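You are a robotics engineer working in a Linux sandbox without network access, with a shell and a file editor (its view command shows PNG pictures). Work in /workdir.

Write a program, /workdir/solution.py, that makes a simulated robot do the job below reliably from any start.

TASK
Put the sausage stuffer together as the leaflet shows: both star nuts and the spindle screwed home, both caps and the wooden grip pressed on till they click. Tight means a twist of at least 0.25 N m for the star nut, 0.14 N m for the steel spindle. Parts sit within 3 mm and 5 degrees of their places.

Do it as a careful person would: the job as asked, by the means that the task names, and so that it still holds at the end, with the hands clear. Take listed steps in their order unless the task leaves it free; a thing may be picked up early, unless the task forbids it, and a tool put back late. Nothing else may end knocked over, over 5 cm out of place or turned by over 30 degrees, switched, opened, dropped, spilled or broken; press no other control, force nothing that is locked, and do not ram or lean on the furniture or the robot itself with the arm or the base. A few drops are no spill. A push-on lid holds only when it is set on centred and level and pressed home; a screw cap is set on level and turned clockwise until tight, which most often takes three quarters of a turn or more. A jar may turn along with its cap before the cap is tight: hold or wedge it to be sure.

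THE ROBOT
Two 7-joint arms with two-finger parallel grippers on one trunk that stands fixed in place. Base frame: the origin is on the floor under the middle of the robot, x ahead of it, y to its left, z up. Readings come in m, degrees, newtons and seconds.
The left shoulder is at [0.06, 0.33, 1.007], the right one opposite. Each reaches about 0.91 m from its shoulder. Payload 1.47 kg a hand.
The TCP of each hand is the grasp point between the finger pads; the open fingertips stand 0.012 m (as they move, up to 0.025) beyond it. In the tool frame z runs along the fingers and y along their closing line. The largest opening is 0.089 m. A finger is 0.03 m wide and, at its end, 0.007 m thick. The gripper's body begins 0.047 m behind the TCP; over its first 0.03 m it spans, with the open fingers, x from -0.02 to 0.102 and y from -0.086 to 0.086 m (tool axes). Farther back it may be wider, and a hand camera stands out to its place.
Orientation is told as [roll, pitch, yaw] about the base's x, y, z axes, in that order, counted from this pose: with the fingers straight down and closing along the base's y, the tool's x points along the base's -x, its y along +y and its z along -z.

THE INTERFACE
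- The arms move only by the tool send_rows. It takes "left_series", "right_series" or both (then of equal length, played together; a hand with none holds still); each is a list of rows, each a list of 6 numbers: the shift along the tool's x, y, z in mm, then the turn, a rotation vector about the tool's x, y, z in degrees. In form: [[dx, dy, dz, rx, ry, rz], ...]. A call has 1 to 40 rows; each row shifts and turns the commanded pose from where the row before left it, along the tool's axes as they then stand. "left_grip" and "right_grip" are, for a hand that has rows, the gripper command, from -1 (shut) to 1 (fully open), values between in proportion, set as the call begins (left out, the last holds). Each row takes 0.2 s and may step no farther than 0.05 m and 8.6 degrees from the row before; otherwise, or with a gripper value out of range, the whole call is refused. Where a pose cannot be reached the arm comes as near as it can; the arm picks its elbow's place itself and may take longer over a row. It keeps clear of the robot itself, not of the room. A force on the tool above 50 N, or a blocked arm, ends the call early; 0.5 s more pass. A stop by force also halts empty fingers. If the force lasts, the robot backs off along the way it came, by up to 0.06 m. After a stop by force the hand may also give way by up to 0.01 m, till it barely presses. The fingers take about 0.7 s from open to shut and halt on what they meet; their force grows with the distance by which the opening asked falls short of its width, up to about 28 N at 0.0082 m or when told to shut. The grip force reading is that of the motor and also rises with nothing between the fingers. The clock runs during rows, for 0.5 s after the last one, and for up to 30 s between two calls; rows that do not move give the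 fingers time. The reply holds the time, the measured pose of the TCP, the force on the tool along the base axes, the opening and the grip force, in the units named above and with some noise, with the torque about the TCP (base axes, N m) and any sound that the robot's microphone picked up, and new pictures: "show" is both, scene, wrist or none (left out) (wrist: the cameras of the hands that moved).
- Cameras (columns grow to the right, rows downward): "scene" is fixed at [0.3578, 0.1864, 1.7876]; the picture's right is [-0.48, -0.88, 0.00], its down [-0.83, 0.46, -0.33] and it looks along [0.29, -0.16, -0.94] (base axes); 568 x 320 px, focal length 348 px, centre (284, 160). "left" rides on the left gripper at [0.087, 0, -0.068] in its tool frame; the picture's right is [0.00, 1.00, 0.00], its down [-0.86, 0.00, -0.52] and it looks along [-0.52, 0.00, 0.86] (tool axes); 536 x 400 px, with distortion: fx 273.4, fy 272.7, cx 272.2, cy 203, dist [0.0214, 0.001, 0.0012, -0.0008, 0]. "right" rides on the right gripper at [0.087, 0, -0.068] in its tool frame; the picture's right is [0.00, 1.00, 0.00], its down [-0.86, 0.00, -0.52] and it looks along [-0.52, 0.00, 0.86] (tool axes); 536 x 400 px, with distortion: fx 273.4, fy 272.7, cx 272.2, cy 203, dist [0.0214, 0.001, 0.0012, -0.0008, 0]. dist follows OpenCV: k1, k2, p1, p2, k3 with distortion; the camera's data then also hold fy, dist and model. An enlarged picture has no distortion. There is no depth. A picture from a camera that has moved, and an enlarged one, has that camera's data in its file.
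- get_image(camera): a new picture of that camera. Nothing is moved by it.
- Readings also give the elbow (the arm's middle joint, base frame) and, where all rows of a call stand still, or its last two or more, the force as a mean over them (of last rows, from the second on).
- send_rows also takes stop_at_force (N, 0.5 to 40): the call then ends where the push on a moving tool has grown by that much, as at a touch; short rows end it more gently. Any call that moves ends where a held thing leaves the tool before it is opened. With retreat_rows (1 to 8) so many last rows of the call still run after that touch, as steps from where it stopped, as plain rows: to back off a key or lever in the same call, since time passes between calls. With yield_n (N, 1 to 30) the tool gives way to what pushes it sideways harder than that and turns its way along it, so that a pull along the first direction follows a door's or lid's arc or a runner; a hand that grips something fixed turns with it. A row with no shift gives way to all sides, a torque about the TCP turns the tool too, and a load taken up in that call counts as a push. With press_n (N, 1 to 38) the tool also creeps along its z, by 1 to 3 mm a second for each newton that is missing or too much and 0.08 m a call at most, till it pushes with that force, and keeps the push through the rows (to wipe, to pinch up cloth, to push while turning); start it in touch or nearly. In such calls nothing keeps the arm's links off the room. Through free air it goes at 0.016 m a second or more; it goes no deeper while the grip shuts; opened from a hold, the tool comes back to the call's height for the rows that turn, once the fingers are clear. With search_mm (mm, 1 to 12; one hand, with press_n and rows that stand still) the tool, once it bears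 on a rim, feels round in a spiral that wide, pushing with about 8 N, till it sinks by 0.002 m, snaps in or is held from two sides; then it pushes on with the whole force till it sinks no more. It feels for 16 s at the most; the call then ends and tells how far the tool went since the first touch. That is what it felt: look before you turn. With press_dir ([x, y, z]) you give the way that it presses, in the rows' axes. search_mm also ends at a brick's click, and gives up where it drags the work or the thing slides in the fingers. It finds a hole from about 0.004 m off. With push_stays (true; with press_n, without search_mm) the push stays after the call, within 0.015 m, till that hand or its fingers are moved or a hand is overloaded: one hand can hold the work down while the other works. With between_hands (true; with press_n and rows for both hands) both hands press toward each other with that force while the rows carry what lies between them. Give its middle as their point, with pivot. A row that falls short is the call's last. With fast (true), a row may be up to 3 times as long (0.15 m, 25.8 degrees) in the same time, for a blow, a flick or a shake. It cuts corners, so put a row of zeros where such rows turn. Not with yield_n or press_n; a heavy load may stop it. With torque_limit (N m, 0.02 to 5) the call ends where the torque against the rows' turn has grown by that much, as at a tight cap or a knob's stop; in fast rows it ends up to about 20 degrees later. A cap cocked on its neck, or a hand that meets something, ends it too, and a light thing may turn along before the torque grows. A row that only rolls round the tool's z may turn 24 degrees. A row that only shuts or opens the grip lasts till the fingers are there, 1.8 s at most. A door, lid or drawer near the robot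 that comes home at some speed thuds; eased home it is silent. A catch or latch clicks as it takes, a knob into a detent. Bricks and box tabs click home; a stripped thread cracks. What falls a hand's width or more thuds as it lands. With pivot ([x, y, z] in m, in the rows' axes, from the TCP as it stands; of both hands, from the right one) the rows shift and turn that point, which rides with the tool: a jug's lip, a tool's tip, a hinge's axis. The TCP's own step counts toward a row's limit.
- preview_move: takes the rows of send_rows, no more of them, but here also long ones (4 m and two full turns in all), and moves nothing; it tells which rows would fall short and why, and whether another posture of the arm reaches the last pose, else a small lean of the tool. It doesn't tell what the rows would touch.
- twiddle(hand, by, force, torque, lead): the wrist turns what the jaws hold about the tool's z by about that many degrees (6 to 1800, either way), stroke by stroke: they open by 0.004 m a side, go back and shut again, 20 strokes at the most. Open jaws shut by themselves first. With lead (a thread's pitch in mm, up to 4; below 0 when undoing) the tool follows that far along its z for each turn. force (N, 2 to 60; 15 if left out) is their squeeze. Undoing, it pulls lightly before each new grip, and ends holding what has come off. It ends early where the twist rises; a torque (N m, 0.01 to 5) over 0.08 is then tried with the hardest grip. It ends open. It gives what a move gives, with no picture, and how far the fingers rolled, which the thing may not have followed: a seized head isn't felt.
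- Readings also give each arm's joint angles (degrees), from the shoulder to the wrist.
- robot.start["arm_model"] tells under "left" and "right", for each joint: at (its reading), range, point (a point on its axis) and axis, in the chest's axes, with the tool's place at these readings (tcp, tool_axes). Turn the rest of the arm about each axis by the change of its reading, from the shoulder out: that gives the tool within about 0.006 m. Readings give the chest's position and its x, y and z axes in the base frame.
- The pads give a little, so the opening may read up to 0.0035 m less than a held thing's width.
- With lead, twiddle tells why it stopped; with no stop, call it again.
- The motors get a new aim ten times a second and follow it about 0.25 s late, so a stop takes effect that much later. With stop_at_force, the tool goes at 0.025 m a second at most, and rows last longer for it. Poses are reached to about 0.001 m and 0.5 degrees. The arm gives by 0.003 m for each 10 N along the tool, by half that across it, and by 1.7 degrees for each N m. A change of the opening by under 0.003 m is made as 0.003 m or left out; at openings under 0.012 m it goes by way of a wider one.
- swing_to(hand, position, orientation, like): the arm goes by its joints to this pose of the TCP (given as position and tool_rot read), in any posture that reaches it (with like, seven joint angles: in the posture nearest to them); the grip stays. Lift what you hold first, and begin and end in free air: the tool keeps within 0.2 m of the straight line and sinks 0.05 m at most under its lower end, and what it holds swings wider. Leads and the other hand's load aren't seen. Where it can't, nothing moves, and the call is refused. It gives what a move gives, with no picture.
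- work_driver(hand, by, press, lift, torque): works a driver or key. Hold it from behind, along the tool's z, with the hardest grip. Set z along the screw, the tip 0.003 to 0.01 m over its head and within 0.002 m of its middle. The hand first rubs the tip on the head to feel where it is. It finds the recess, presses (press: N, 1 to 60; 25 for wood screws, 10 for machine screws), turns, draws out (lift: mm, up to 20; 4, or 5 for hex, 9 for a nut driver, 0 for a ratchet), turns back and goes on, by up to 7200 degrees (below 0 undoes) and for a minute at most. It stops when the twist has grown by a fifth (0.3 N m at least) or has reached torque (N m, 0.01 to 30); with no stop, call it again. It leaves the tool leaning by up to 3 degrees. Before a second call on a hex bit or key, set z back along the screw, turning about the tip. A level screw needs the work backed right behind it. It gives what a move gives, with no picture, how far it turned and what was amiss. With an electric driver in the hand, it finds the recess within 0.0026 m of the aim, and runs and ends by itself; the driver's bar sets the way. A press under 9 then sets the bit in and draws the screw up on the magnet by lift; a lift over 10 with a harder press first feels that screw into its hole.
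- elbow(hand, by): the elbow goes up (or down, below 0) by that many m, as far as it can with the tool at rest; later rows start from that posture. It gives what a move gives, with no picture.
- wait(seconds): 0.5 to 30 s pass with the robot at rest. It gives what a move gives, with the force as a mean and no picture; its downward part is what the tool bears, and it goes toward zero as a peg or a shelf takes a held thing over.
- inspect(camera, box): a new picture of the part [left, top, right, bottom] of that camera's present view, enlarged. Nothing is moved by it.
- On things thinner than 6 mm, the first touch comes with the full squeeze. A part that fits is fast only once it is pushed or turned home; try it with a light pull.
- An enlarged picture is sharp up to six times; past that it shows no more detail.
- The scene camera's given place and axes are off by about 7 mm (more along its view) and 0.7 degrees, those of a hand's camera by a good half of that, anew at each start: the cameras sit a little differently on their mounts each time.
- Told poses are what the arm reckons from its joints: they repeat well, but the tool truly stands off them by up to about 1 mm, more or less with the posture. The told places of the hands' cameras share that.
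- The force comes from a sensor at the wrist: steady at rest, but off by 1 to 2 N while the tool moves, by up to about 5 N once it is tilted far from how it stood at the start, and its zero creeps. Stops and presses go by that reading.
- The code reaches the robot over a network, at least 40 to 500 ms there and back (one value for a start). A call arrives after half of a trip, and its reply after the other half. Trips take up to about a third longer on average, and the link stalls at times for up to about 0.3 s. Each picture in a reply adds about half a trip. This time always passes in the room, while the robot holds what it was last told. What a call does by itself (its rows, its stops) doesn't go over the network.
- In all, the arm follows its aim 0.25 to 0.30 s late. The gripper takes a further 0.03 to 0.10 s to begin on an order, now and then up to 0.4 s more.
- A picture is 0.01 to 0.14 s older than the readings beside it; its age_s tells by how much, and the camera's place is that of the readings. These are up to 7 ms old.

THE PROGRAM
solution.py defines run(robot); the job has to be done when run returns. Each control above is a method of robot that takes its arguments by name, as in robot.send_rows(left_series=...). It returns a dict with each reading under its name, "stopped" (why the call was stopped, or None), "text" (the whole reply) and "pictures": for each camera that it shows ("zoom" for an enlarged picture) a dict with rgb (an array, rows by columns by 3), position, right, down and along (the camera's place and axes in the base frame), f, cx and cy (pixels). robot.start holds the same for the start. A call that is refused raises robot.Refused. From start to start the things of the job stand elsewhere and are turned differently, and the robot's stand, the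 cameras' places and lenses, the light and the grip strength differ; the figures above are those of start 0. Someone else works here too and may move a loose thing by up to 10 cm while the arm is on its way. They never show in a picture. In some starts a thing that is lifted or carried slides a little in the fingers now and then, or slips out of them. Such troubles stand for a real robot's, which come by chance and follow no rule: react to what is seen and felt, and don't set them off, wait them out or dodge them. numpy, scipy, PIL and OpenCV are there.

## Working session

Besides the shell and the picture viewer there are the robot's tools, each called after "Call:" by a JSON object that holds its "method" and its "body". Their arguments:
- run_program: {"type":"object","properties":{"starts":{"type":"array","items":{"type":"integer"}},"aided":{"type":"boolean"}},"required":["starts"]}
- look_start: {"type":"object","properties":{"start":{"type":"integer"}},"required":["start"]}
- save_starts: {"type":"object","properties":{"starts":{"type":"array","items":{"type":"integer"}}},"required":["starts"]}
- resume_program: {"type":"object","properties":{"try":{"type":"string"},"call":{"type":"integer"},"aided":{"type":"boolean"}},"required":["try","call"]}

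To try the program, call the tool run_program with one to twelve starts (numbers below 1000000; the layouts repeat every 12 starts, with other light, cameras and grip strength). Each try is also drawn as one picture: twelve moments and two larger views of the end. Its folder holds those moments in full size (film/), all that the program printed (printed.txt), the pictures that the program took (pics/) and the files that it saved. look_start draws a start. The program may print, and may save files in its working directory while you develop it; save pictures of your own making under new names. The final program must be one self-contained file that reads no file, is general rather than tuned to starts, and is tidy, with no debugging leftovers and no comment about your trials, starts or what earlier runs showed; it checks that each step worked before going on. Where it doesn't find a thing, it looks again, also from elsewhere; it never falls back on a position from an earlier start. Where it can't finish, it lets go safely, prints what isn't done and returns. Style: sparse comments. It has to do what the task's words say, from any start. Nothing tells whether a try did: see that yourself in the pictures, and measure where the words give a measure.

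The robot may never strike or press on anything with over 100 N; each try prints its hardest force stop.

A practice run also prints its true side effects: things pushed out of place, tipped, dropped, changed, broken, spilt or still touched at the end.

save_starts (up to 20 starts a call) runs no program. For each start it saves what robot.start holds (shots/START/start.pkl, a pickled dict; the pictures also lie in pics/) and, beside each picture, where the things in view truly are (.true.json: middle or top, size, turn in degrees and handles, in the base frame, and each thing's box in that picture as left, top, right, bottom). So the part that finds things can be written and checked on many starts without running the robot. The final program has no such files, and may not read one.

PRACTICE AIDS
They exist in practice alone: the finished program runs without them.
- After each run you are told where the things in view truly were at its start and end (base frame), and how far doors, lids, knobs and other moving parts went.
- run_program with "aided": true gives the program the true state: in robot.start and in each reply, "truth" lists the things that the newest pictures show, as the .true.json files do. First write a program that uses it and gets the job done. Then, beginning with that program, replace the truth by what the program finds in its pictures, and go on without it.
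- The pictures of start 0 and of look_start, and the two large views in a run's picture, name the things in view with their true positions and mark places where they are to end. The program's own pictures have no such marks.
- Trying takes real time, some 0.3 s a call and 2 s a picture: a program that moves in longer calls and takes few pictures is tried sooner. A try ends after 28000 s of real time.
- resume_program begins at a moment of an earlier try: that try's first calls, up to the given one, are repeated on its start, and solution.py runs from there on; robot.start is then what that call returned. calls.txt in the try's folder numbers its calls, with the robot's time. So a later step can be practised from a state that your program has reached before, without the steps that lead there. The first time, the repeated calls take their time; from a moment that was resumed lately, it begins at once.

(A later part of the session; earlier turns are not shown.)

```bash
cd /workdir && cat src/c_parts.py src/g_plan.py
```

```text
# ---------------------------------------------------------------- the parts, in mm from the middle of their feet

BASE = Shape([block((-109.8, 109.8), (-67.8, 67.8), (4, 15.7), "green"), block((-90, 90), (-50, 50), (0, 4), "green"),
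              Lathe([(44, 16), (49, 16), (49, 23), (45.2, 23), (44, 21)], "green"),
              *[pin(x, 0, 3.9, 16, 169, 2.9, 3) for x in (-80, 80)],
              *[pin(x, -52.5, 3, 16, 40, 2, 2) for x in (-26, 26)]])
CANISTER = Shape([Lathe([(0, 0), (42.6, 0), (42.6, 100), (41.5, 100), (40, 97), (40, 3), (0, 3)], "steel"),
                  Lathe([(0, 50), (39.9, 50), (39.9, 59), (0, 59)], "pink"),
                  block((-21, 21), (-49.7, -41.5), (8, 48), "steel"), block((-21, 21), (-56.7, -49.7), (8, 11), "steel"),
                  *[block((s * 19, s * 21), (-54.5, -49.7), (11, 48), "steel") for s in (-1, 1)],
                  *[block((s * 12.5, s * 21), (-56.7, -54.5), (11, 48), "steel") for s in (-1, 1)],
                  *[block((-5, 5), (42, 60.5), z, "steel") for z in ((40.5, 46.3), (90.6, 95.8))],
                  block((-7.7, 7.7), (60.5, 78), (39, 99.7), "black")])
NOZZLE = Shape([Prism([(16.7, -14), (16.7, 14), (14, 16.7), (-14, 16.7), (-16.7, 14), (-16.7, -14), (-14, -16.7),
                       (14, -16.7)], 0, 3, "white"), Lathe([(0, 3), (11, 3), (8, 87), (0, 87)], "white")], 1.0)
PISTON = Shape([Lathe([(0, 0), (38, 0), (39.25, 2), (39.25, 12), (0, 12)], "steel"),
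                Lathe([(0, 12), (39.2, 12), (38, 14), (14, 14), (14, 36), (9.4, 36), (7.4, 34), (7.4, 18), (0, 18)], "white"),
                pin(27, 0, 2.5, 14, 23, 1.5, 2)], 1.2)
VENT_CAP = Shape([pin(0, 0, 7, 0, 26, 5.5, 2, "yellow")], 0.7)
TUBE = Shape([Lathe([(4.5, 1.5), (5.75, 0), (9, 0), (9, 130), (5.75, 130), (4.5, 128.5)], "steel")], 1.0)
CROSSBAR = Shape([block((-15, 15), (-97, 97), (0, 13.8), "green"),
                  Lathe([(6.5, 14), (13, 14), (13, 32), (8, 32), (6.5, 30.5)], "yellow"),
                  *[Lathe([(0, 13.8), (4.45, 13.8), (4.45, 13.9), (0, 13.9)], "steel", at=(0, y, 0)) for y in (-80, 80)]], 1.2)
NUT = Shape([Prism([level(a)[:2] * (17.8 - 2.2 * level(6 * a)[0]) for a in np.arange(48) * 7.5], 7, 20, "black"),
             Lathe([(4.4, 0), (9, 0), (9, 7), (4.4, 7)], "black"),
             Lathe([(0, 20), (4.36, 20), (4.36, 20.1), (0, 20.1)], "black")], 1.0)
SPINDLE = Shape([Lathe([(0, 0), (4.4, 0), (5.8, 2), (5.8, 74.8), (15.55, 74.8), (15.55, 87.8), (0, 87.8)], "steel"),
                 block((-5, 5), (-5, 5), (87.8, 98.5), "steel"), block((-3.5, 3.5), (-3.5, 3.5), (100.2, 100.3), "steel"),
                 pin(0, 0, 3.1, 100.3, 110, 2, 2)], 0.8)
WHEEL = Shape([Lathe([(34, 2.5), (36, 0.5), (43, 0.5), (45, 2.5), (45, 10), (43, 12), (36, 12), (34, 10)], "black"),
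               *[block(*sides[::order], z, "black") for s in (-1, 1) for order in (1, -1)
                 for *sides, z in (((s * 13.4, s * 34), (-3.85, 3.85), (2.3, 9.8)),)],
               Prism([(-13.4, -13.4), (13.4, -13.4), (13.4, 13.4), (-13.4, 13.4)], 0, 12, "black",
                     hole=[(-5.5, -5.5), (-5.5, 5.5), (5.5, 5.5), (5.5, -5.5)]),
               pin(39.4, 0, 3, 12, 26, 2, 2)], 1.0)
GRIP = Shape([Lathe([(0, 0), (8.45, 0), (8.4, 15.7), (10.45, 28), (9.5, 36), (5, 40), (0, 40)], "wood")], 0.8)
RED_CAP = Shape([Lathe([(0, 10), (3.5, 10), (3.5, 0), (11, 0), (11, 15), (7.3, 18), (0, 18)], "red")], 0.7)
BOARD = Shape([block((-154.5, 154.5), (-114.5, 114.5), (0, 8), "blue")], 4.0)
PEGS = Shape([Lathe([(6.55, 8), (10.6, 8), (10.6, 38), (6.55, 38)], "blue", at=(115, 50, 0)),
              *[pin(x, -80, 2.5, 8, 17, 2, 1, "blue") for x in (65, 125)],
              *[pin(x, 70, 3.5, 8, 34, 3, 1, "blue") for x in (-80, -10)]])
CRADLE = Shape([block((-115, -95), (35, 42), (8, 16), "blue")])
FINGER_EDGES = Wire([np.multiply(line, [1, s, 1]) for s in (-1, 1) for line in (
    [(16.64, 51.0, -4.06), (16.68, 51.0, 7.94)], [(16.68, 50.2, 9.34), (16.68, 46.8, 9.34)],
    [(11.04, 44.4, 10.86), (-10.96, 44.4, 10.94)], [(-13.97, 44.3, 8.05), (-14.07, 44.3, -20.95)])])


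def advance(width):
    """How far, in mm, the fingers have moved forward from fully open."""
    return np.sqrt(55 ** 2 - (width / 2 - 8.99) ** 2) - 42.04


@lru_cache(None)
def finger_shape(width):
    a, h = advance(width), width / 2
    boxes = [(13.88, h - 0.04, h + 1.17, a - 25, a + 10.91), (16.65, h + 1.17, h + 6.85, a - 26, a + 9.62),
             (8.66, h + 6.85, h + 13.8, a - 36, a + 1), (19.5, h + 4, h + 15, a - 44, a - 32),
             (19.5, h + 4, h + 26, -60, a - 44), (27, 0, 55, -80, -47)]
    return Shape([block((-x, x), (s * y0, s * y1), z, "black") for x, y0, y1, *z in boxes for s in (-1, 1)], 5)


def hand_boxes(narrow, wide):
    """The boxes (box, axis, low and high) that the hand takes up at all openings between two widths in mm."""
    back, ahead = sorted((advance(narrow), advance(wide)))
    near, far = narrow / 2, wide / 2
    side = np.array([[(-16.7, 16.7), (near, far + 7), (back - 26, ahead + 10.5)],
                     [(-9, 9), (near + 7, far + 14), (back - 36, ahead + 1)],
                     [(-21, 21), (near + 1, far + 23), (back - 45, ahead - 26)],
                     [(-22, 22), (0, max(far + 44, 66)), (-90, ahead - 46)]])
    body = [[(-27, 27), (-55, 55), (-80, -44)], [(-41, 41), (-56, 56), (-180, -77)], [(-61, 0), (-22, 22), (-128, -75)],
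            [(73, 115), (-17, 17), (-101, -59)], [(30, 93), (-9, 9), (-138, -77)], [(-50, 50), (-50, 50), (-270, -150)]]
    return np.concatenate([side, side[..., ::-1] * [[-1], [-1], [0]] + side * [[0], [0], [1]], body]) * MM


@lru_cache(None)
def hand_points(narrow, wide):
    points = []
    for box in hand_boxes(narrow, wide):
        step = 4 * MM + max(-box[2, 1], 0) / 8
        grid = lattice(*(np.linspace(low, high, int((high - low) / step) + 2) for low, high in box))
        points.append(grid[(grid[:, :2] == box[:2, 0]).any(1) | (grid == box[:, 1]).any(1)])
    return np.concatenate(points)


class Grasps:
    """Tool poses, in a part's frame, that pinch it at a point (mm): by closing line, skew, lean, depth and side offset.

    Fingers that come down askew turn the part square to their pads as they shut."""

    def __init__(self, point, width, depths, closings=range(0, 360, 15), leans=range(0, 121, 15), offsets=(0, 7),
                 room=5, cost=0.0, skew=0):
        square = 90 * round(skew / 90)
        cos, sin, _ = level(abs(skew - square))
        self.width, self.span, self.round = width, (width + 36 * sin) / cos, len(closings) >= 24
        self.opening = min(self.span + 2 * room, 88.8)
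        leans, offsets, sides = (np.unique([values, np.negative(values)]) for values in (leans, offsets, np.sign(skew)))
        ways = lattice(leans, depths, offsets)
        tools = np.array([turn(Y, lean) @ shift(mm(offset, 0, depth - 11 - advance(width))) for lean, depth, offset in ways])
        self.poses, self.holds = (np.concatenate([frame(-Z, level(closing), mm(*point)) @ turn(X, side * degrees) @ tools
                                                  for closing in closings for side in sides]) for degrees in (skew, square))
        self.costs = np.resize(cost + (ways[:, 2] / 11) ** 2 + np.abs(ways[:, 1] / depths[0] - 1), len(self.poses))
        end_on = angle((self.poses @ MOUNT)[:, :3, 3] - mm(*point), Z) < 12
        self.costs += end_on * (point[2] / 50) ** 2


@lru_cache(1)
def makeshifts(*stations):
    """Shallow grips for a part that lies awkwardly, at stations given by their height, width and skews."""
    return [Grasps((0, 0, z), width, (5, 2.5), range(0, 360, 10), range(45, 136, 15), (0, 4, 8, 12), 3, 6 + skew % 90 / 20, skew)
            for z, width, *skews in stations for skew in skews]


Thread = namedtuple("Thread", "length pitch torque")


class Part:
    """A part: how it looks and can lie (tilts in degrees), where it is gripped, and its seats on its host.

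    It enters its seat from `entry` mm above and may stand proud there till it is pressed or screwed home. It may be
    found propped up on a board, and after an upset also tumbled over."""

    def __init__(self, name, shape, colour, folds, tilts=(0,), grasps=(), host=None, seats=(), entry=0, key=None,
                 clicks=False, thread=None, first_turn=0, bias=0.0, propped=(), tumbled=(), stations=()):
        self.name, self.shape, self.colour, self.folds = name, shape, colour, folds
        self.grasps, self.host, self.seats, self.entry = grasps, host, np.array(seats), entry * MM
        self.key = key and (Shape(shape.solids[-key[0]:], 0.7), key[1])
        self.clicks, self.thread, self.first_turn, self.bias = clicks, thread, first_turn, bias
        self.tilts, self.propped, self.tumbled, self.stations = tilts, propped, tumbled, stations
        self.proud = thread.length if thread else 3 * MM * clicks
        self.parent = self.place = self.seat = None
        self.fast, self.upset, self.mishaps = False, False, 0

    @property
    def rests(self):
        return self.tilts + self.tumbled * self.upset

    @property
    def pose(self):
        return self.parent.pose @ self.place if self.parent else self.place

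    @property
    def root(self):
        return self.parent.root if self.parent else self

    def top_under(self, spot):
        """A few points on the highest face of the part that lies under a spot, or nearest to that."""
        skin = self.shape.skin
        points = apply(self.pose, skin[skin[:, 1] @ self.pose[2, :3] > 0.5, 0]) + MM * Z
        aside = norm((points - spot)[:, :2]) + (points[:, 2] > spot[2])
        points = points[aside < aside.min() + 0.012]
        return thinned(points[points[:, 2] > points[:, 2].max() - 3 * MM], 20)

    def lodge(self, T, height):
        """Notes that the part sits on its seat, turned as at this pose and so much short of home."""
        spin = heading((inv(self.host.pose @ self.seat) @ T)[:3, 0])
        self.parent, self.place = self.host, lifted(self.seat, height) @ turn(Z, spin)

    def lodge_if_seated(self):
        if self.seat is not None:
            lean, offset = (self.pose - self.host.pose @ self.seat)[:3, 2:].T
            if norm(lean) < 0.07 and norm(offset[:2]) < 4.5 * MM and offset[2] < self.proud + 3 * MM:
                self.lodge(self.pose, np.clip(offset[2], 0, self.proud))

    def dislodge(self):
        self.parent, self.place, self.fast = None, self.pose, self.fast and self.clicks


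def spun(count, *points, axes=np.eye(4)):
    return [shift(mm(*point)) @ axes @ turn(Z, 360 * k / count) for point in points for k in range(count)]


def make_parts():
    """The parts in the leaflet's order."""
    def by_corners(z, width, **choices):
        return Grasps((0, 0, z), width, (6, 4), **{"leans": range(45, 136, 15), "offsets": (7, 10, 12), "cost": 2.0, **choices})

    base = Part("base", BASE, "green", 1, key=(2, 2))
    across = [side * a + half for a in (25, 40, 55) for side in (-1, 1) for half in (0, 180)]
    canister = Part("canister", CANISTER, "pink", 1, (0,), [Grasps((0, 0, 80), 85.2, (20, 13), across, range(0, 46, 5), (0,))],
                    base, spun(1, (0, 0, 16)), 18)
    nozzle = Part("nozzle", NOZZLE, "white", 4, (95.7, 0),
                  [Grasps((0, 0, z), 22.2 - z / 14, (9, 6), leans=range(30, 151, 15), cost=z / 30 - 1) for z in (30, 42)]
                  + [Grasps((0, 0, 1.5), 33.4, (9, 5), range(0, 360, 90), range(90, 166, 15), (0, 5, 9, 12), 7, cost=1.5)],
                  canister, spun(4, (0, -50.6, 28), axes=turn(X, 90)), 38, propped=(90,),
                  stations=[(z, 22.2 - z / 14, 0, 20, 40) for z in (30, 55)])
    piston = Part("piston", PISTON, "white", 1, (0,), [Grasps((0, 0, 28), 28, (10, 7), leans=range(0, 51, 10))],
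                  canister, spun(24, (0, 0, 70)), 30, key=(1, 90), bias=3.0)
    vent_cap = Part("vent cap", VENT_CAP, "yellow", 0, (0, 90),
                    [Grasps((0, 0, 16), 14, (10, 6), offsets=(0, 5, 8)), by_corners(20, 14)],
                    piston, spun(24, (27, 0, 14)), 9, clicks=True, stations=[(13, 14, 0, 25), (22, 14, 0), (13, 26, 90, 100)])
    tubes = [Part("tube", TUBE, "steel", 0, (0, 90),
                  [Grasps((0, 0, 108), 18, (15, 7), leans=range(0, 61, 10), offsets=(0,)), by_corners(70, 18, offsets=(0, 7, 10))],
                  base, spun(24, (-80, 0, 16), (80, 0, 16)), 153, stations=[(z, 18, 0, 20, 40) for z in (30, 65, 100)])
             for _ in range(2)]
    crossbar = Part("crossbar", CROSSBAR, "green", 2, (0,),
                    [Grasps((0, 0, 8), 30, (6,), (0, 180), range(0, 41, 10)),
                     Grasps((0, 0, 25), 26, (9, 6, 4), leans=range(0, 51, 10), cost=0.5)],
                    base, spun(2, (0, 0, 146), axes=turn(Z, 90)), 23, tumbled=(90, 180))
    nuts = [Part("star nut", NUT, "black", 6, (0,),
                 [Grasps((0, 0, 14), 40, (10, 7), leans=range(0, 51, 10), room=4),
                  by_corners(12, 40, leans=range(45, 181, 15), offsets=(0, 10, 12))],
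                 base, spun(24, (-80, 0, 160), (80, 0, 160)), 9, thread=Thread(7 * MM, 1.2 * MM, 0.25), first_turn=60,
                 tumbled=(90, 180), stations=[(9, 40, 0), (10, 20, 90, 110)]) for _ in range(2)]
    spindle = Part("spindle", SPINDLE, "steel", 4, (82.1,),
                   [Grasps((0, 0, 81.3), 32, (10, 6), room=8),
                    Grasps((0, 0, 52), 11.6, (8, 5), leans=range(60, 121, 15), offsets=(0, 7), room=6, cost=2.0)],
                   crossbar, spun(24, (0, 0, -42.8)), 75, thread=Thread(10 * MM, 1.75 * MM, 0.14), propped=(0,),
                   stations=[(81.3, 32, 0), (45, 11.6, 0, 20, 40)])
    wheel = Part("handwheel", WHEEL, "black", 1, (0,), [Grasps((39.4, 0, 20), 6, (6, 4), leans=range(0, 41, 10))],
                 spindle, spun(4, (0, 0, 87.8)), 22.2, key=(1, 4), tumbled=(171,))
    grip = Part("wooden grip", GRIP, "wood", 0, (0, 86), [Grasps((0, 0, 27), 20.9, (14, 8)), by_corners(27, 20.9)],
                wheel, spun(24, (39.4, 0, 12)), 14, clicks=True, stations=[(27, 20.9, 0, 25), (20, 40, 90, 100)])
    red_cap = Part("red cap", RED_CAP, "red", 0, (0, 86),
                   [Grasps((0, 0, 9), 22, (7, 5), leans=range(0, 101, 10), offsets=(0, 6, 10)),
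                    by_corners(8, 22, leans=(45, 120, 135, 150, 180))],
                   spindle, spun(24, (0, 0, 100.3)), 10, clicks=True, tumbled=(180,),
                   stations=[(3, 22, 0), (8, 22, 0, 10), (9, 18, 90, 105)])
    return [base, canister, nozzle, vent_cap, piston, *tubes, crossbar, *nuts, spindle, wheel, red_cap, grip]



# ---------------------------------------------------------------- planning

Move = namedtuple("Move", "cost arm grasps grasp hold index", defaults=[np.inf] + [None] * 5)
Relay = namedtuple("Relay", "cost move stop", defaults=[np.inf, Move(), None])
# Clearance sideways (cells) and upward (mm), and what it costs to go without it.
MARGINS = ((1, 0.7, np.inf), (2, 1.3, 1.5), (4, 1.9, 0.6), (8, 4, 0.3))
EASY = 7  # the cost up to which no better way is sought


def roll_of(T):
    """Which side of a lying part is down, in degrees about its own axis."""
    return heading(-T[2, :3]) if abs(T[2, 2]) < 0.7 else 0.0


class Planner:
    """Chooses grips and paths over the relief of all but the given parts."""

    def __init__(self, bench, *without):
        self.bench = bench
        self.heights = bench.heights(bench.others(*without), bench.fixed)
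        self.layers = [cv2.dilate(self.heights, disc(cells)) + above * MM for cells, above, _ in MARGINS]
        self.arm_layer = cv2.dilate(self.heights, np.ones((71, 71))) + 0.06

    def sunk(self, layer, points):
        return (layer[self.bench.cells(points)] - points[..., 2]).max(-1)

    def clearing(self, points):
        """How far the points have to rise to be well clear of the relief."""
        return self.sunk(self.layers[-1], points)

    def headroom(self, arm, poses):
        """How far each tool pose has to rise for the hand to pass freely, and what it holds even if that slides."""
        need = self.clearing(apply(poses, hand_points(0, round(arm.width / MM)))) + 10 * MM
        for shape, T in self.bench.group(arm.held, arm.hold) if arm.held else []:
            need = np.maximum(need, self.clearing(apply(poses @ T, thinned(shape.cloud, 500))) + 28 * MM)
        return need

    def beside(self, arm, T, distance, focus):
        """A tool pose so far or more to one side of this one, where the hand can stay low and sees the focus."""
        ways, screens = lattice([0, 180, 40, -40, 140, -140], [distance, distance + 0.035]), self.bench.others(arm.held)
        poses = np.array([shift(away * level(heading(T[:3, 1]) + bearing)) @ T for bearing, away in ways])
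        lifts = np.maximum(self.headroom(arm, poses), 0)
        costs = 3 * np.maximum(lifts, 0.02) + norm((poses - arm.aim)[:, :2, 3]) + ways[:, 1] * (2 + (ways[:, 0] % 180 > 0))
        for i, (side, lift) in enumerate(zip(poses, lifts)):
            side, above = arm.drawn_in(lifted(side, lift)), lifted(side, max(lift, 0.1))
            seen = unscreened(focus, (side @ MOUNT)[:3, 3], screens + arm.screens(side))
            costs[i] += 2 * gap(arm.drawn_in(above), above)[0] - 0.4 * seen.mean()
        return poses[costs.argmin()]

    def awkwardness(self, poses):
        """What tool poses cost for their lean, for a camera that looks up from below, and for having failed before."""
        costs = (angle(poses[:, :3, 2], -Z) / 45) ** 1.5 + np.maximum(angle(poses[:, :3, :3] @ MOUNT[:3, 3], Z) - 95, 0) / 4
        for snag in self.bench.snags:
            costs += 1.5 * np.exp(-np.square((poses - snag) / [0.7, 0.7, 0.7, 0.12]).sum((1, 2)))
        return costs

    def cost(self, arm, poses, hand, lift=0.0, roll=0):
        """What each tool pose costs in strain, awkwardness and lack of room; it must leave reach for a lift and a roll."""
        flat = np.reshape(poses, (-1, 4, 4))
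        _, distinct, same = np.unique(flat.reshape(-1, 16).round(4) @ np.sqrt(np.arange(2, 18) + 0.3), True, True)
        flat, costs = flat[distinct], np.full(len(distinct), np.inf)
        near = (norm(flat[:, :3, 3] - WRIST[2] * flat[:, :3, 2] - arm.shoulder) < STRETCH - WRIST[0]) & (flat[:, 2, 2] < 0.1)
        for chunk in batches(np.flatnonzero(near), 120):
            chunk = chunk[self.sunk(self.layers[0], apply(flat[chunk], thinned(hand, 150))) < 0]
            strain, postures, forearms = arm.solve(flat[chunk])
            if lift:
                strain = np.maximum(strain, arm.solve(lifted(flat[chunk], lift))[0])
            good = np.isfinite(strain) & (self.sunk(self.arm_layer, forearms) < 0)
            good &= np.degrees(postures[:, 6]) + roll < (155 if roll else 180)
            chunk, points = chunk[good], apply(flat[chunk[good]], hand)
            cells = np.ravel_multi_index(self.bench.cells(points), CELLS)
            costs[chunk] = strain[good] + self.awkwardness(flat[chunk]) + sum(
                np.where((layer.take(cells) > points[..., 2]).any(1), price, 0) for layer, (*_, price) in zip(self.layers, MARGINS))
        return costs[same].reshape(np.shape(poses)[:-2])

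    @staticmethod
    def fits(cloud, grasps, tool):
        """Whether the open hand comes down round these points, and shuts, without meeting them."""
        shut, wide = grasps.span + 1.5, grasps.opening - 2
        for boxes, heights in ((hand_boxes(shut, wide), [0]), (hand_boxes(wide, wide + 4), np.arange(-1.4, 45, 4))):
            points = apply(inv(tool), np.concatenate([cloud - Z * height * MM for height in heights]))
            boxes = boxes + np.array([(-1.2, 1.2), (0, 0), (0, 0)]) * MM
            if any(((points > box[:, 0]) & (points < box[:, 1])).all(1).any() for box in boxes):
                return False
        return True

    def choose(self, arms, part, source, targets, entry, extra=0.0, stroke=0, anyhow=False):
        """The cheapest way to bring a part from its pose to one of the targets, and there to turn it by a stroke."""
        cloud = np.concatenate([apply(T, shape.cloud) for shape, T in self.bench.group(part, source)])
        best = Move()
        for grasps, arm in product(part.grasps + (makeshifts(*part.stations) if anyhow else []), arms):
            hand, roll = hand_points(grasps.width, grasps.opening), turn(Z, roll_of(source) * grasps.round)
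            tools = source @ roll @ grasps.poses
            picks = grasps.costs + np.where(np.abs(tools[:, 2, 1]) < 0.72, 4 * tools[:, 2, 1] ** 2, np.inf)
            picks[picks < best.cost] += self.cost(arm, tools[picks < best.cost], hand, 0.04)
            for some in batches(np.argsort(picks), 100):
                some = some[picks[some] < best.cost]
                if not len(some):
                    break
                holds = roll @ grasps.holds[some]
                places = np.max([self.cost(arm, (targets @ turn(Z, -spin))[:, None] @ holds, hand, entry + 0.015, stroke - spin)
                                 for spin in range(0, stroke + 1, 30)], 0)
                totals = places + np.reshape(extra, (-1, 1)) + picks[some]
                for k in np.argsort(totals.min(0)):
                    if totals[:, k].min() < best.cost and self.fits(cloud, grasps, tools[some[k]]):
                        best = Move(totals[:, k].min(), arm, grasps, inv(source) @ tools[some[k]], holds[k], totals[:, k].argmin())
        return best

    def touch(self, arms, part):
        """The cheapest way to set the shut fingertips on a part's top."""
        tips = Grasps((0, 0, part.shape.dense[:, 2].max() / MM), 0, (0.1,), leans=range(0, 31, 5), offsets=(0,), room=0)
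        costs = np.array([self.cost(arm, part.pose @ tips.poses, hand_points(0, 0), 0.02) for arm in arms])
        which, k = np.unravel_index(costs.argmin(), costs.shape)
        return Move(costs.min(), arms[which], tips, tips.poses[k]) if np.isfinite(costs.min()) else Move()

    def free_spots(self, arms, footprints):
        """A few level, empty places, each with the footprints that fit there: some handy for all arms, some for one."""
        bench = self.bench
        taken = self.heights > bench.floor + 2 * MM
        uneven = taken | (cv2.morphologyEx(self.heights, cv2.MORPH_GRADIENT, None) > 2 * MM)
        uneven.flat[(np.abs(apply(bench.back, bench.places)[:, :2] - [0.03, 0]) > [0.165, 0.445]).any(1)] = True
        even, room = (CELL * cv2.distanceTransform(np.uint8(~mask), cv2.DIST_L2, 5) for mask in (uneven, taken))
        spots = raised(bench.places, bench.floor.ravel()).reshape(*CELLS, 3)[::10, ::10][even[::10, ::10] > 5 * MM]
        cells = bench.cells(spots[:, None, None] + footprints)
        fitting, room = even[cells].min(2) > 5 * MM, np.minimum(room[cells].min(2), 0.07)
        for handy_for in [arms, *([arm] for arm in arms)] * 2:
            reach = np.max([norm((spots - arm.shoulder)[:, :2]) for arm in handy_for], 0)
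            best = np.argmin(np.abs(reach - 0.56) - (fitting * (0.1 + 2 * room)).mean(1) - fitting.any(1))
            if fitting[best].any():
                yield spots[best], np.flatnonzero(fitting[best])
            fitting[norm(spots - spots[best]) < 0.06] = False

    def stops(self, arms, part, T, tilt):
        """For each of a few free places: poses, turned all round, in which the part can be brought to lie there."""
        facet = 1 if all(grasps.round for grasps in part.grasps) else 360 / part.folds
        rest = turn(Y, tilt) @ turn(Z, -facet * round(roll_of(T) / facet))
        points = apply(rest, part.shape.cloud)
        foot = (points.min(0) + points.max(0) * [1, 1, 0]) / [2, 2, 1]
        poses = np.array([turn(Z, yaw) @ shift(-foot) @ rest for yaw in range(0, 360, 30)])
        for spot, fitting in self.free_spots(arms, apply(poses, thinned(part.shape.cloud, 120))):
            yield shift(spot + mm(0, 0, 3) * (45 < tilt < 135)) @ poses[fitting]

    def parking(self, arm):
        """A pose nearby in which the held part can be set down as it sits in the fingers."""
        part, width = arm.held, round(arm.width / MM)
        stops = np.concatenate([[part.place], *(some for tilt in part.rests for some in self.stops([arm], part, arm.tool @ arm.hold, tilt))])
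        tools = stops @ inv(arm.hold)
        costs = self.cost(arm, tools, hand_points(width, arm.room / MM), 0.04) + [np.dot(gap(T, arm.aim), [5, 0.02]) for T in tools]
        costs[0] = 20
        return stops[np.argmin(costs + np.abs(angle(stops[:, :3, 2], Z) - angle(part.seats[0, :3, 2], Z)) / 30)]

    def relay(self, arms, part, onward):
        """A good stopover for a part; `onward` prices the rest of the way."""
        best = Relay()
        for tilt in part.rests:
            for stops in self.stops(arms, part, part.pose, tilt):
                if self.choose(arms, part, part.pose, stops, 0.02, anyhow=True).cost < best.cost:
                    rests = np.resize([onward(stop) for stop in (stops if tilt or part.folds else stops[:1])], len(stops))
                    move = self.choose(arms, part, part.pose, stops, 0.02, 2 * rests, anyhow=True)
                    best = min(best, Relay(move.cost - rests[move.index], move, stops[move.index]), key=first)
                    if best.cost < best.move.cost + EASY:
                        return best
        return best

    def profile(self, arm, stations, low):
        """A path through the stations that rises over what is in the way, and stays low or else high where it may."""
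        path = np.array([arm.aim, *steps([arm.aim, *stations], 0.015, 5)])
        apart = norm(path[:, None, :2, 3] - path[:, :2, 3])
        if low:
            path[1:-1, 2, 3] = path[:, 2, 3].min()
        elif not arm.held:
            cruise = path[:, 2, 3] + TABLE + 0.16 - apply(path, hand_points(0, 0))[..., 2].min(1)
            ramps = (path[[0, -1], 2, 3] + 2 * np.maximum(apart[:, [0, -1]] - 0.02, 0)).min(1)
            path[:, 2, 3] = np.maximum(path[:, 2, 3], np.minimum(cruise, ramps))
        for _ in range(3):
            reached = np.array([arm.drawn_in(T) for T in path])
            sunk = np.maximum(self.headroom(arm, reached), self.sunk(self.arm_layer, arm.solve(reached)[2]))
            need = np.maximum(path[:, 2, 3], (path[:, 2, 3] + sunk - 1.5 * np.maximum(apart - 0.015, 0)).max(1))
            need[-1] = path[-1, 2, 3] + max(sunk[-1], 0)
            path[:, 2, 3] = np.minimum(np.maximum.accumulate(need), np.maximum.accumulate(need[::-1])[::-1])
        return np.array(steps([arm.aim, *map(arm.drawn_in, steps([arm.aim, *path], 0.025))]))

    def hazard(self, arm, path):
        """The length of a path, weighted by how far the held part would fall and whether it might miss the table."""
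        if not arm.held:
            return 0.0
        points = apply(path @ arm.hold, thinned(arm.held.shape.cloud, 50))
        round_it = points.mean(1)[:, None] + 0.05 * level(np.arange(0, 360, 30))
        weights = np.minimum(points[..., 2].min(1) - TABLE, 0.12) + 0.4 * self.bench.barred[self.bench.cells(round_it)].mean(1)
        return norm(np.diff(path[:, :3, 3], axis=0)) @ (weights[1:] + 0.02)

    def route(self, arm, goal, choosy):
        """A path that the arm can follow to the goal, or to above it; if choosy, one that ends in a good posture."""
        (least,), (posture,), _ = arm.solve(goal)
        by_joints = [(arm.forward(arm.q + (posture - arm.q) * share)[0][:3, :3], share) for share in np.arange(1, 8) / 8]
        far = arm.held and norm((goal - arm.aim)[:2, 3]) > 0.12
        ways = [[goal]] + [[shift(0.1 * level(bearing)) @ goal, goal] for bearing in range(0, 360, 45) if far]
        for stages, low in product(([], by_joints), (True, False)[not arm.held:]):
            paths = [self.profile(arm, [pose(R, between(arm.aim, way[0], share)[:3, 3]) for R, share in stages] + way, low)
                     for way in ways]
            for path in sorted(paths, key=lambda path: self.hazard(arm, path))[:2] + paths[:bool(far)]:
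                postures = arm.follow(arm.q, path)
                if postures and (not choosy or arm.at_ease(postures[-1], posture, least) and (arm.held or not arm.wound_up(postures[-1]))):
                    return list(path)
        return None
```

```bash
cd /workdir && cat rw.sh; ./rw.sh 040_start228 1195 1232 230
```

```text
#!/bin/bash
# rw.sh run from to
awk -v a=$2 -v b=$3 '$1>=a && $1<=b' /workdir/runs/$1*/raw.txt | sed "s/send_rows //; s/'//g; s/stop_at_force/saf/; s/ (left hand)//; s/ (right hand)//; s/series/n/; s/  */ /g" | cut -c1-${4:-190}
1196 {n: 7} t2538 [ 719.6 -39.7 1066.7] F [-0.7 1.4 -0.7] Mz -0.13 w 30.4 g 0.1 
1197 wait {seconds: 0.5} t2540 [ 719.7 -39.6 1066.9] F [-0.6 1.2 -0.3] Mz -0.12 w 30.4 g 0.0 
1199 {n: 8} t2543 [ 718.9 50.3 1026.6] F [-0.5 1. -0.1] Mz -0.1 w 30.4 g 0.0 
1200 wait {seconds: 0.5} t2544 [ 718.8 50.3 1026.3] F [-0.6 0.9 -0.5] Mz -0.08 w 30.4 g 0.0 
1202 {n: 1, grip: -1.0} t2548 [ 719.3 50.2 1026.4] F [-0.5 0.9 -0.6] Mz -0.09 w 0.0 g 18.7 
1203 {n: 12} t2551 [ 715.3 69.2 1016.4] F [-1.1 0.7 -0.6] Mz -0.11 w 0.0 g 18.6 
1204 wait {seconds: 0.5} t2552 [ 715.3 69.2 1016.3] F [-1.3 0.9 -0.7] Mz -0.13 w 0.0 g 18.3 
1206 {n: 6} t2556 [751.9 42.2 985.8] F [-1. 0.5 -0.7] Mz -0.12 w 0.0 g 18.6 
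1207 wait {seconds: 0.5} t2557 [751.9 42.3 986.1] F [-1.1 0.8 -0.9] Mz -0.13 w 0.0 g 18.8 
1209 {n: 1} t2560 [751.8 42.4 976. ] F [-1.3 0.9 -0.5] Mz -0.14 w 0.0 g 18.2 
1210 {n: 8, saf: 4} t2563 [751.9 42.6 969.7] F [-1.5 0.2 -0.3] Mz -0.1 w 0.0 g 16.2 row 7: TOUCH 
1211 {n: 1} t2564 [751.8 42.7 969.6] F [-1.1 0.5 2. ] Mz -0.11 w 0.0 g 16.8 
1212 {n: 1} t2565 [751.9 42.7 969.5] F [-1.5 0.3 3.8] Mz -0.11 w 0.0 g 16.9 
1213 {n: 1} t2566 [751.8 42.5 969.4] F [-1.5 0.9 5.4] Mz -0.1 w 0.0 g 17.1 
1214 {n: 1} t2567 [751.8 42.5 969.4] F [-2.1 0.6 7.3] Mz -0.09 w 0.0 g 16.8 
1215 {n: 1} t2568 [751.5 42.4 969.3] F [-1.1 1. 8.9] Mz -0.12 w 0.0 g 17.5 
1216 {n: 1} t2569 [751.6 42.4 969.2] F [-3.8 -1.3 10.3] Mz -0.11 w 0.0 g 16.9 
1217 {n: 1} t2570 [751.4 42.3 969.2] F [-2.1 0.9 12.8] Mz -0.11 w 0.0 g 17.2 
1218 {n: 1} t2572 [750.9 42. 968.7] F [-2.3 0.9 13.7] Mz -0.12 w 0.0 g 17.0 
1219 {n: 1} t2573 [750.7 41.9 968.6] F [-1.1 1.3 14.8] Mz -0.14 w 0.0 g 16.9 
1220 {n: 1} t2574 [750.8 41.9 968.6] F [-4.3 -0.2 17.4] Mz -0.13 w 0.0 g 16.7 
1221 {n: 1} t2575 [750.3 41.6 968.6] F [-0.6 1. 18.1] Mz -0.12 w 0.0 g 16.8 
1222 {n: 1} t2576 [750.3 41.5 968.5] F [-2.9 0. 20.5] Mz -0.13 w 0.0 g 17.2 
1223 {n: 1} t2577 [750.1 41.5 968.4] F [-1.9 0.3 21.8] Mz -0.15 w 0.0 g 16.6 
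1224 {n: 1} t2578 [750.1 41.5 968.4] F [-3. -0.2 23.5] Mz -0.15 w 0.0 g 17.8 
1225 {n: 1} t2579 [750.1 41.4 968.4] F [-3.5 -0.8 25.2] Mz -0.14 w 0.0 g 17.3 
1226 {n: 1} t2581 [749.3 40.5 967.9] F [-2.7 -0.2 26.9] Mz -0.13 w 0.0 g 17.0 
1227 {n: 1} t2582 [749. 40.1 967.7] F [-3.1 0.1 28.1] Mz -0.11 w 0.0 g 16.9 
1228 {n: 7} t2584 [751. 41.2 968.7] F [-4. -1.4 1.6] Mz -0.12 w 0.0 g 17.0 
1229 {n: 2} t2585 [751.2 42.2 986.1] F [-1. 0.7 -0.8] Mz -0.13 w 0.0 g 18.6 
1230 {n: 2} t2587 [751.3 42. 986.2] F [-1. 1. -0.9] Mz -0.13 w 0.0 g 18.8 
1231 wait {seconds: 0.5} t2588 [751.4 42. 986.2] F [-1. 0.8 -0.8] Mz -0.12 w 0.0 g 18.8 
```

```bash
cd /workdir && cat src/f_bench.py
```

```text
# ---------------------------------------------------------------- the bench

TABLE, BOARD_TOP = 0.720, 0.728
CELL, CORNER, CELLS = 1.5 * MM, np.array([-0.24, -0.66]), np.array([500, 880])
SEARCH_ORDER = "green", "pink", "white", "black", "red", "yellow", "steel", "wood"
FOUND = 0.13


def disc(radius):
    span = np.arange(-int(radius), int(radius) + 1)
    return (np.hypot(span, span[:, None]) <= radius).astype(np.uint8)


def nearest(views, T, count=4):
    return sorted(views, key=lambda view: norm(view.eye - T[:3, 3]))[:count]


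def raised(points, height):
    return np.c_[points[:, :2], np.broadcast_to(height, len(points))]


class Bench:
    """What is known of the table: its boards, the parts on it, and a relief of all their heights."""

    def __init__(self, origin, parts):
        self.origin, self.back, self.parts = origin, inv(origin), parts
        self.boards, self.misses, self.snags = [], [], []
        self.places = apply(origin, raised(CORNER + CELL * lattice(*map(np.arange, CELLS)), 0))
        self.floor = np.full(CELLS, TABLE, np.float32)
        self.fixed, self.bed = self.floor.copy(), self.floor.copy()
        self.barred = np.zeros(CELLS, bool)

    def cells(self, points):
        index = np.clip((apply(self.back, points)[..., :2] - CORNER) / CELL + 0.5, 0, CELLS - 1).astype(int)
        return index[..., 0], index[..., 1]

    def group(self, part, T):
        """The shapes and poses of a part at this pose and of all that is fitted to it."""
        return [(part.shape, T)] + [pair for p in self.parts if p.parent is part for pair in self.group(p, T @ p.place)]

    def others(self, *parts):
        """The shapes and poses of all but these parts and what is fitted to them."""
        def apart(part):
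            return part not in parts and (apart(part.parent) if part.parent else part.place is not None)

        return [(part.shape, part.pose) for part in self.parts if apart(part)]

    def heights(self, things, below):
        heights = below.copy()
        for shape, T in things:
            points = apply(T, shape.dense)
            np.maximum.at(heights, self.cells(points), points[:, 2].astype(np.float32))
        return cv2.morphologyEx(heights, cv2.MORPH_CLOSE, None)

    def ground(self, part, below):
        """The relief that a part can lie on; after an upset that includes the stuffer."""
        base = self.parts[0]
        return self.heights(self.group(base, base.place), below) if part.upset and base.place is not None else below

    def plan_view(self, views, colour, heights, wanted):
        """For each wanted cell of the table: how well the views agree that the colour is there at its height."""
        plan, overhang = np.zeros(CELLS, np.float32), cv2.dilate(heights, np.ones((15, 15)))
        heights = np.where(overhang - heights < 0.03, overhang, heights).ravel()
        for cells in batches(np.flatnonzero(wanted), 30000):
            points = raised(self.places[cells], heights[cells])
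            likes = np.array([view.likeness(colour, points) for view in views])
            likely = likes.max(0) > 0.2
            seen = np.array([view.shows(points[likely]) for view in views])
            plan.flat[cells[likely]] = (likes[:, likely] * seen).sum(0) / np.maximum(seen.sum(0), 1.5)
        return plan

    def guesses(self, part, views, wanted):
        """Poses at which the part's colour patch, seen from above, matches the views."""
        found, floor = [], self.ground(part, self.floor)
        for tilt in part.rests + part.propped:
            rest = turn(Y, tilt)
            rest[2, 3] = -apply(rest, part.shape.cloud)[:, 2].min()
            skin = part.shape.skin[(part.shape.colours == part.colour) & (part.shape.skin[:, 1] @ rest[2, :3] > 0.3)]
            top = apply(rest, skin[~part.shape.hides(skin[:, 0] + MM * skin[:, 1], 10 * rest[2, :3]), 0])
            middle = top.mean(0)
            plan = self.plan_view(views, part.colour, floor + middle[2], wanted)
            left, near, width, depth = cv2.boundingRect(np.uint8(plan >= min(plan.max(), 0.2)))
            plan = plan[near:near + depth, left:left + width]
            size = int(norm(top - middle).max() / CELL) + 5
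            span = 360 if tilt else part.folds and 360 / part.folds
            for yaw in spread(span / np.clip(150 / size, 3, 15)) * span:
                patch = np.zeros((2 * size + 1, 2 * size + 1), np.float32)
                index = (apply(turn(Z, yaw), top - middle)[:, :2] / CELL + size + 0.5).astype(int)
                patch[index[:, 0], index[:, 1]] = 1
                patch = cv2.morphologyEx(patch, cv2.MORPH_CLOSE, disc(2))
                rim = cv2.dilate(patch, disc(4)) - cv2.dilate(patch, disc(1))
                match = np.zeros(CELLS, np.float32)
                match[near:near + depth, left:left + width] = cv2.filter2D(
                    plan, -1, patch / patch.sum() - 0.8 * rim / rim.sum(), borderType=cv2.BORDER_CONSTANT)
                for _ in range(3 if span else 10):
                    i, j = np.unravel_index(match.argmax(), CELLS)
                    spot = raised(self.places[[match.argmax()]], floor[i, j])[0]
                    found.append((match[i, j], pose(self.origin[:3, :3], spot) @ turn(Z, yaw) @ shift(-middle * [1, 1, 0]) @ rest))
                    match[max(i - 8, 0):i + 9, max(j - 8, 0):j + 9] = -1
        best = max(score for score, _ in found)
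        return [T for score, T in found if score > max(0.1, best * (0.6 if part.colour != "steel" else 0.35))]

    def settled(self, shape, T, bed):
        """The pose, tipped and lowered till it lies on the bed."""
        centre, leans = apply(T, shape.centroid), np.radians(lattice(*[np.arange(-15, 15.1, 0.75)] * 2))
        points = apply(T, shape.dense)
        points = thinned(points[points[:, 2] < points[:, 2].min() + 15 * MM], 1500)
        sunk = bed[self.cells(points)] - points[:, 2]
        sunk[sunk > 15 * MM] = sunk.min()
        lifts = np.concatenate([(sunk - some @ (points - centre)[:, :2].T).max(1) for some in batches(leans, 200)])
        best = np.argmin(lifts + 2 * MM * norm(leans))
        return nudged(T, np.array([0, 0, lifts[best], leans[best, 1], -leans[best, 0], 0]), centre)

    def steady(self, part):
        """Whether a loose part stands on its whole foot."""
        foot = apply(part.pose, part.shape.cloud[part.shape.cloud[:, 2] < 0.5 * MM])
        return (foot[:, 2] - self.bed[self.cells(foot)]).max() < 3 * MM

    def fitted(self, part, T, views, firmness, screens, **options):
        """Refines a part's pose. What is fitted to it helps with that only while the two are still to be moved as one."""
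        group = self.group(part, T)
        own = len(group) if part.host and not part.parent else 1
        return refine(group[:own], views, firmness, screens + group[own:], **options)

    def registered(self, root, views, screens):
        """The support and the level shift with which a part and all that is fitted to it best meet the views."""
        rough = scan(self.group(root, root.place), lattice(range(-6, 7), range(-6, 7), [0]) * MM, views, screens)[1]
        support, T = max((refine(self.group(root, T), views, leeway([3, 3, 0.01], [0.002] * 3), screens)
                          for T in (root.place, rough @ root.place)), key=first)
        return support, T @ inv(root.place)

    def rested(self, part, T, views, screens):
        """Fits a part as it would come to lie, unless a free fit is clearly better. Gives support and pose."""
        free_support, free = self.fitted(part, T, views, leeway([5, 5, 4], [6, 6, 10]), screens)
        support, T, bed = 0.0, free, self.ground(part, self.bed)
        for _ in range(2):
            excess = min(angle(T[:3, 2], Z) - np.array(part.rests + part.propped), key=abs)
            T = turn(np.cross(T[:3, 2], Z) + 1e-9 * X, excess, apply(T, part.shape.middle)) @ T
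            support, T = self.fitted(part, self.settled(part.shape, T, bed), views, leeway([5, 5, 0.3], [0.05, 0.05, 10]), screens)
        leaning = angle(free[:3, 2], T[:3, 2]) > 2 or gap(free, T)[1] > 5
        return (free_support, free) if part.grasps and free_support > (1.12 if leaning else 1.5) * support else (support, T)

    def seated(self, part, views):
        """Fits a part somewhere on the way into its seat. Gives support and pose."""
        seat, screens = part.host.pose @ part.seat, self.others(part)
        offsets = lattice(range(-4, 5), range(-4, 5), np.arange(-2, min(part.entry / MM + 4, 40))) * MM
        starts = [seat @ turn(Z, yaw) for yaw in (range(0, 360 // part.folds, 10) if part.thread else [0])]
        starts += [scan(self.group(part, T), offsets, views, screens)[1] @ T for T in starts]
        firmness = leeway([0.7, 0.7, 2], [0.05, 0.05, 10])
        return max((refine(self.group(part, T), views, firmness, screens) for T in starts), key=first)

    def keyed(self, part, T, views, screens):
        """Turns a nearly symmetric part so that its pins lie where the views show them."""
        if not part.key:
            return T
        pins, count = part.key
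        turned = [T @ turn(Z, 360 * k / count) for k in range(count)]
        scores = [scan([(pins, P), *self.group(part, P)[1:]], np.zeros((1, 3)), views, [(part.shape, P), *screens])[0]
                  for P in turned]
        return turned[np.argmax(scores)]

    def agreement(self, part, T, views, screens):
        """How far the part's surface shows its colour, and the ground round it that of table, board or base."""
        def share(colours, points, normals, unseen):
            facing = [points[dot(normals, unit(view.eye - points)) > 0.3] for view in views]
            seen = [p[view.shows(p, self.group(part, T) + screens)] for view, p in zip(views, facing)]
            likes = np.concatenate([np.max([view.likeness(c, p) for c in colours], 0) for view, p in zip(views, seen)])
            return (likes.sum() + 10 * unseen) / (len(likes) + 10)

        skin = thinned(part.shape.skin[part.shape.colours == part.colour], 600)
        points, normals = apply(T, skin[:, 0] + 0.3 * MM * skin[:, 1]), skin[:, 1] @ T[:3, :3].T
        ground = points + 12 * MM * level(137.5 * np.arange(len(points)))
        ground = raised(ground, np.minimum(self.ground(part, self.floor)[self.cells(ground)] + MM, TABLE + 0.024))
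        bare = share(("table", "blue", "green"), ground, Z, 0.7) * max(view.frames(ground).mean() for view in views)
        plain = normals[:, 2] > (0.3 if part.colour == "steel" else -0.5)
        return np.sqrt(share([part.colour], points[plain], normals[plain], 0)) * min(bare / 0.7, 1) ** 2

    def rated(self, part, T, views, screens, least=FOUND):
        """Fits a part near a pose. Gives a score, 0 if too poor and lower where a close look missed it, and the pose."""
        support, T = self.rested(part, T, views, screens)
        centre = apply(T, part.shape.centroid)
        possible = not self.barred[self.cells(centre)] and self.ground(part, self.floor)[self.cells(centre)] < centre[2] + 2 * MM
        score = support * self.agreement(part, T, views, screens) * possible
        misses = sum(name == part.name and norm(spot - centre) < max(part.shape.radius, 0.02) for name, spot in self.misses)
        return score * (score > least) * 0.5 ** misses, T

    def seek(self, part, views, least=FOUND):
        """The best score and pose for a part among the cells that nothing known takes up."""
        screens = self.others(part)
        taken = (self.heights(screens, self.fixed) > self.ground(part, self.fixed) + 2 * MM) | self.barred
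        offsets = lattice(*[np.linspace(-1, 1, 9) * (3 * MM + part.shape.radius / 12)] * 2, np.arange(-8, 9, 4) * MM)
        trials = [(*scan([(part.shape, T)], offsets, nearest(views, T, 2)), T) for T in self.guesses(part, views, ~taken)]
        trials = [(score, motion @ T) for score, motion, T in sorted(trials, key=lambda trial: -trial[0])]
        tried, results = [], [(0.0, None)]
        for _, T in trials:
            if len(tried) < 6 and not any(alike(T, other, 12, 20) for other in tried):
                tried.append(T)
                results.append(self.rated(part, T, nearest(views, T), screens, least))
        if part.seat is not None and part.host.root.place is not None:
            support, T = self.seated(part, views)
            score = support * self.agreement(part, T, views, screens)
            results.append((score * (score > least), T))
        score, T = max(results, key=first)
        return (score, self.keyed(part, T, views, screens)) if score else (0.0, None)

    def map_boards(self, views):
        boards = []
        for _ in range(2):
            T = self.seek(Part("board", BOARD, "blue", 2), views)[1]
            if T is None:
                raise Trouble("a board was not found")
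            boards.append(T if T[:3, 0] @ self.origin[:3, 1] < 0 else T @ turn(Z, 180))
            on_it = (np.abs(apply(inv(T), raised(self.places, TABLE))[:, :2]) < BOARD.cloud.max(0)[:2]).all(1)
            self.floor.flat[on_it] = self.fixed.flat[on_it] = BOARD_TOP
            self.barred.flat[on_it] = True
        self.boards = sorted(boards, key=lambda T: T[:3, 3] @ self.origin[:3, 1])
        self.bed = self.heights([(CRADLE, self.boards[1])], self.floor)
        self.fixed = self.heights([(PEGS, self.boards[0])], self.bed)

    def map_table(self, views):
        wood = np.uint8(self.plan_view(views, "table", self.floor, np.ones(CELLS)) > 0.4)
        hull = cv2.convexHull(cv2.findNonZero(cv2.morphologyEx(wood, cv2.MORPH_OPEN, disc(4)) | (self.floor > TABLE + MM)))
        self.barred |= cv2.fillConvexPoly(np.zeros(CELLS, np.uint8), hull, 1) == 0

    def map_leaflet(self, views):
        """Enters the standing leaflet as a ramp that rises behind the near edge of its white face."""
        flat = apply(self.back, self.places)[:, :2]
        behind = ((flat[:, 0] > 0.12) & (np.abs(flat[:, 1]) < 0.45)).reshape(CELLS)
        white = cv2.morphologyEx(np.uint8(self.plan_view(views, "white", self.floor, behind) > 0.25), cv2.MORPH_CLOSE, disc(5))
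        for contour in cv2.findContours(white, cv2.RETR_EXTERNAL, cv2.CHAIN_APPROX_SIMPLE)[0]:
            hull = CORNER + CELL * cv2.approxPolyDP(cv2.convexHull(contour), 3, True)[:, 0, ::-1]
            a, b = max(zip(hull, np.roll(hull, -1, 0)), key=lambda side: side[1][1] - side[0][1])
            if norm(b - a) > 0.11:
                along = unit(b - a)
                depth = (flat - a) @ [along[1], -along[0]] + 5 * MM
                under = (depth > 0) & (np.abs((flat - (a + b) / 2) @ along) < max(0.43 - norm(b - a) / 2, 0.22))
                self.fixed.flat[under] = TABLE + np.minimum(0.02 + 1.4 * depth[under], 0.27)
        self.fixed.flat[(flat[:, 0] < -0.15) & (flat[:, 1] > 0.5)] = TABLE + 0.3
        self.barred = cv2.dilate(np.uint8((self.fixed > BOARD_TOP + MM) & (self.floor < BOARD_TOP - MM)), disc(8)) > 0

    def update(self, views):
        """Seeks all loose parts; a known one keeps its pose unless the views speak clearly against it."""
        if not self.boards:
            self.map_boards(views)
        self.map_leaflet(views)
        self.map_table(views)
        loose = sorted((part for part in self.parts if not part.parent),
                       key=lambda part: (SEARCH_ORDER.index(part.colour), -len(part.shape.cloud)))
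        known = {part: self.rated(part, part.place, nearest(views, part.place), self.others(part))[0]
                 for part in loose if part.place is not None}
        for part, score in known.items():
            part.place = part.place if score else None
        for part in loose:
            if known.get(part, 0) < 0.35:
                score, T = self.seek(part, views)
                part.place = T if score > 1.3 * known.get(part, 0) else part.place

    def doubt(self, part):
        if part and not part.parent and part.place is not None:
            self.misses.append((part.name, apply(part.pose, part.shape.centroid)))
```

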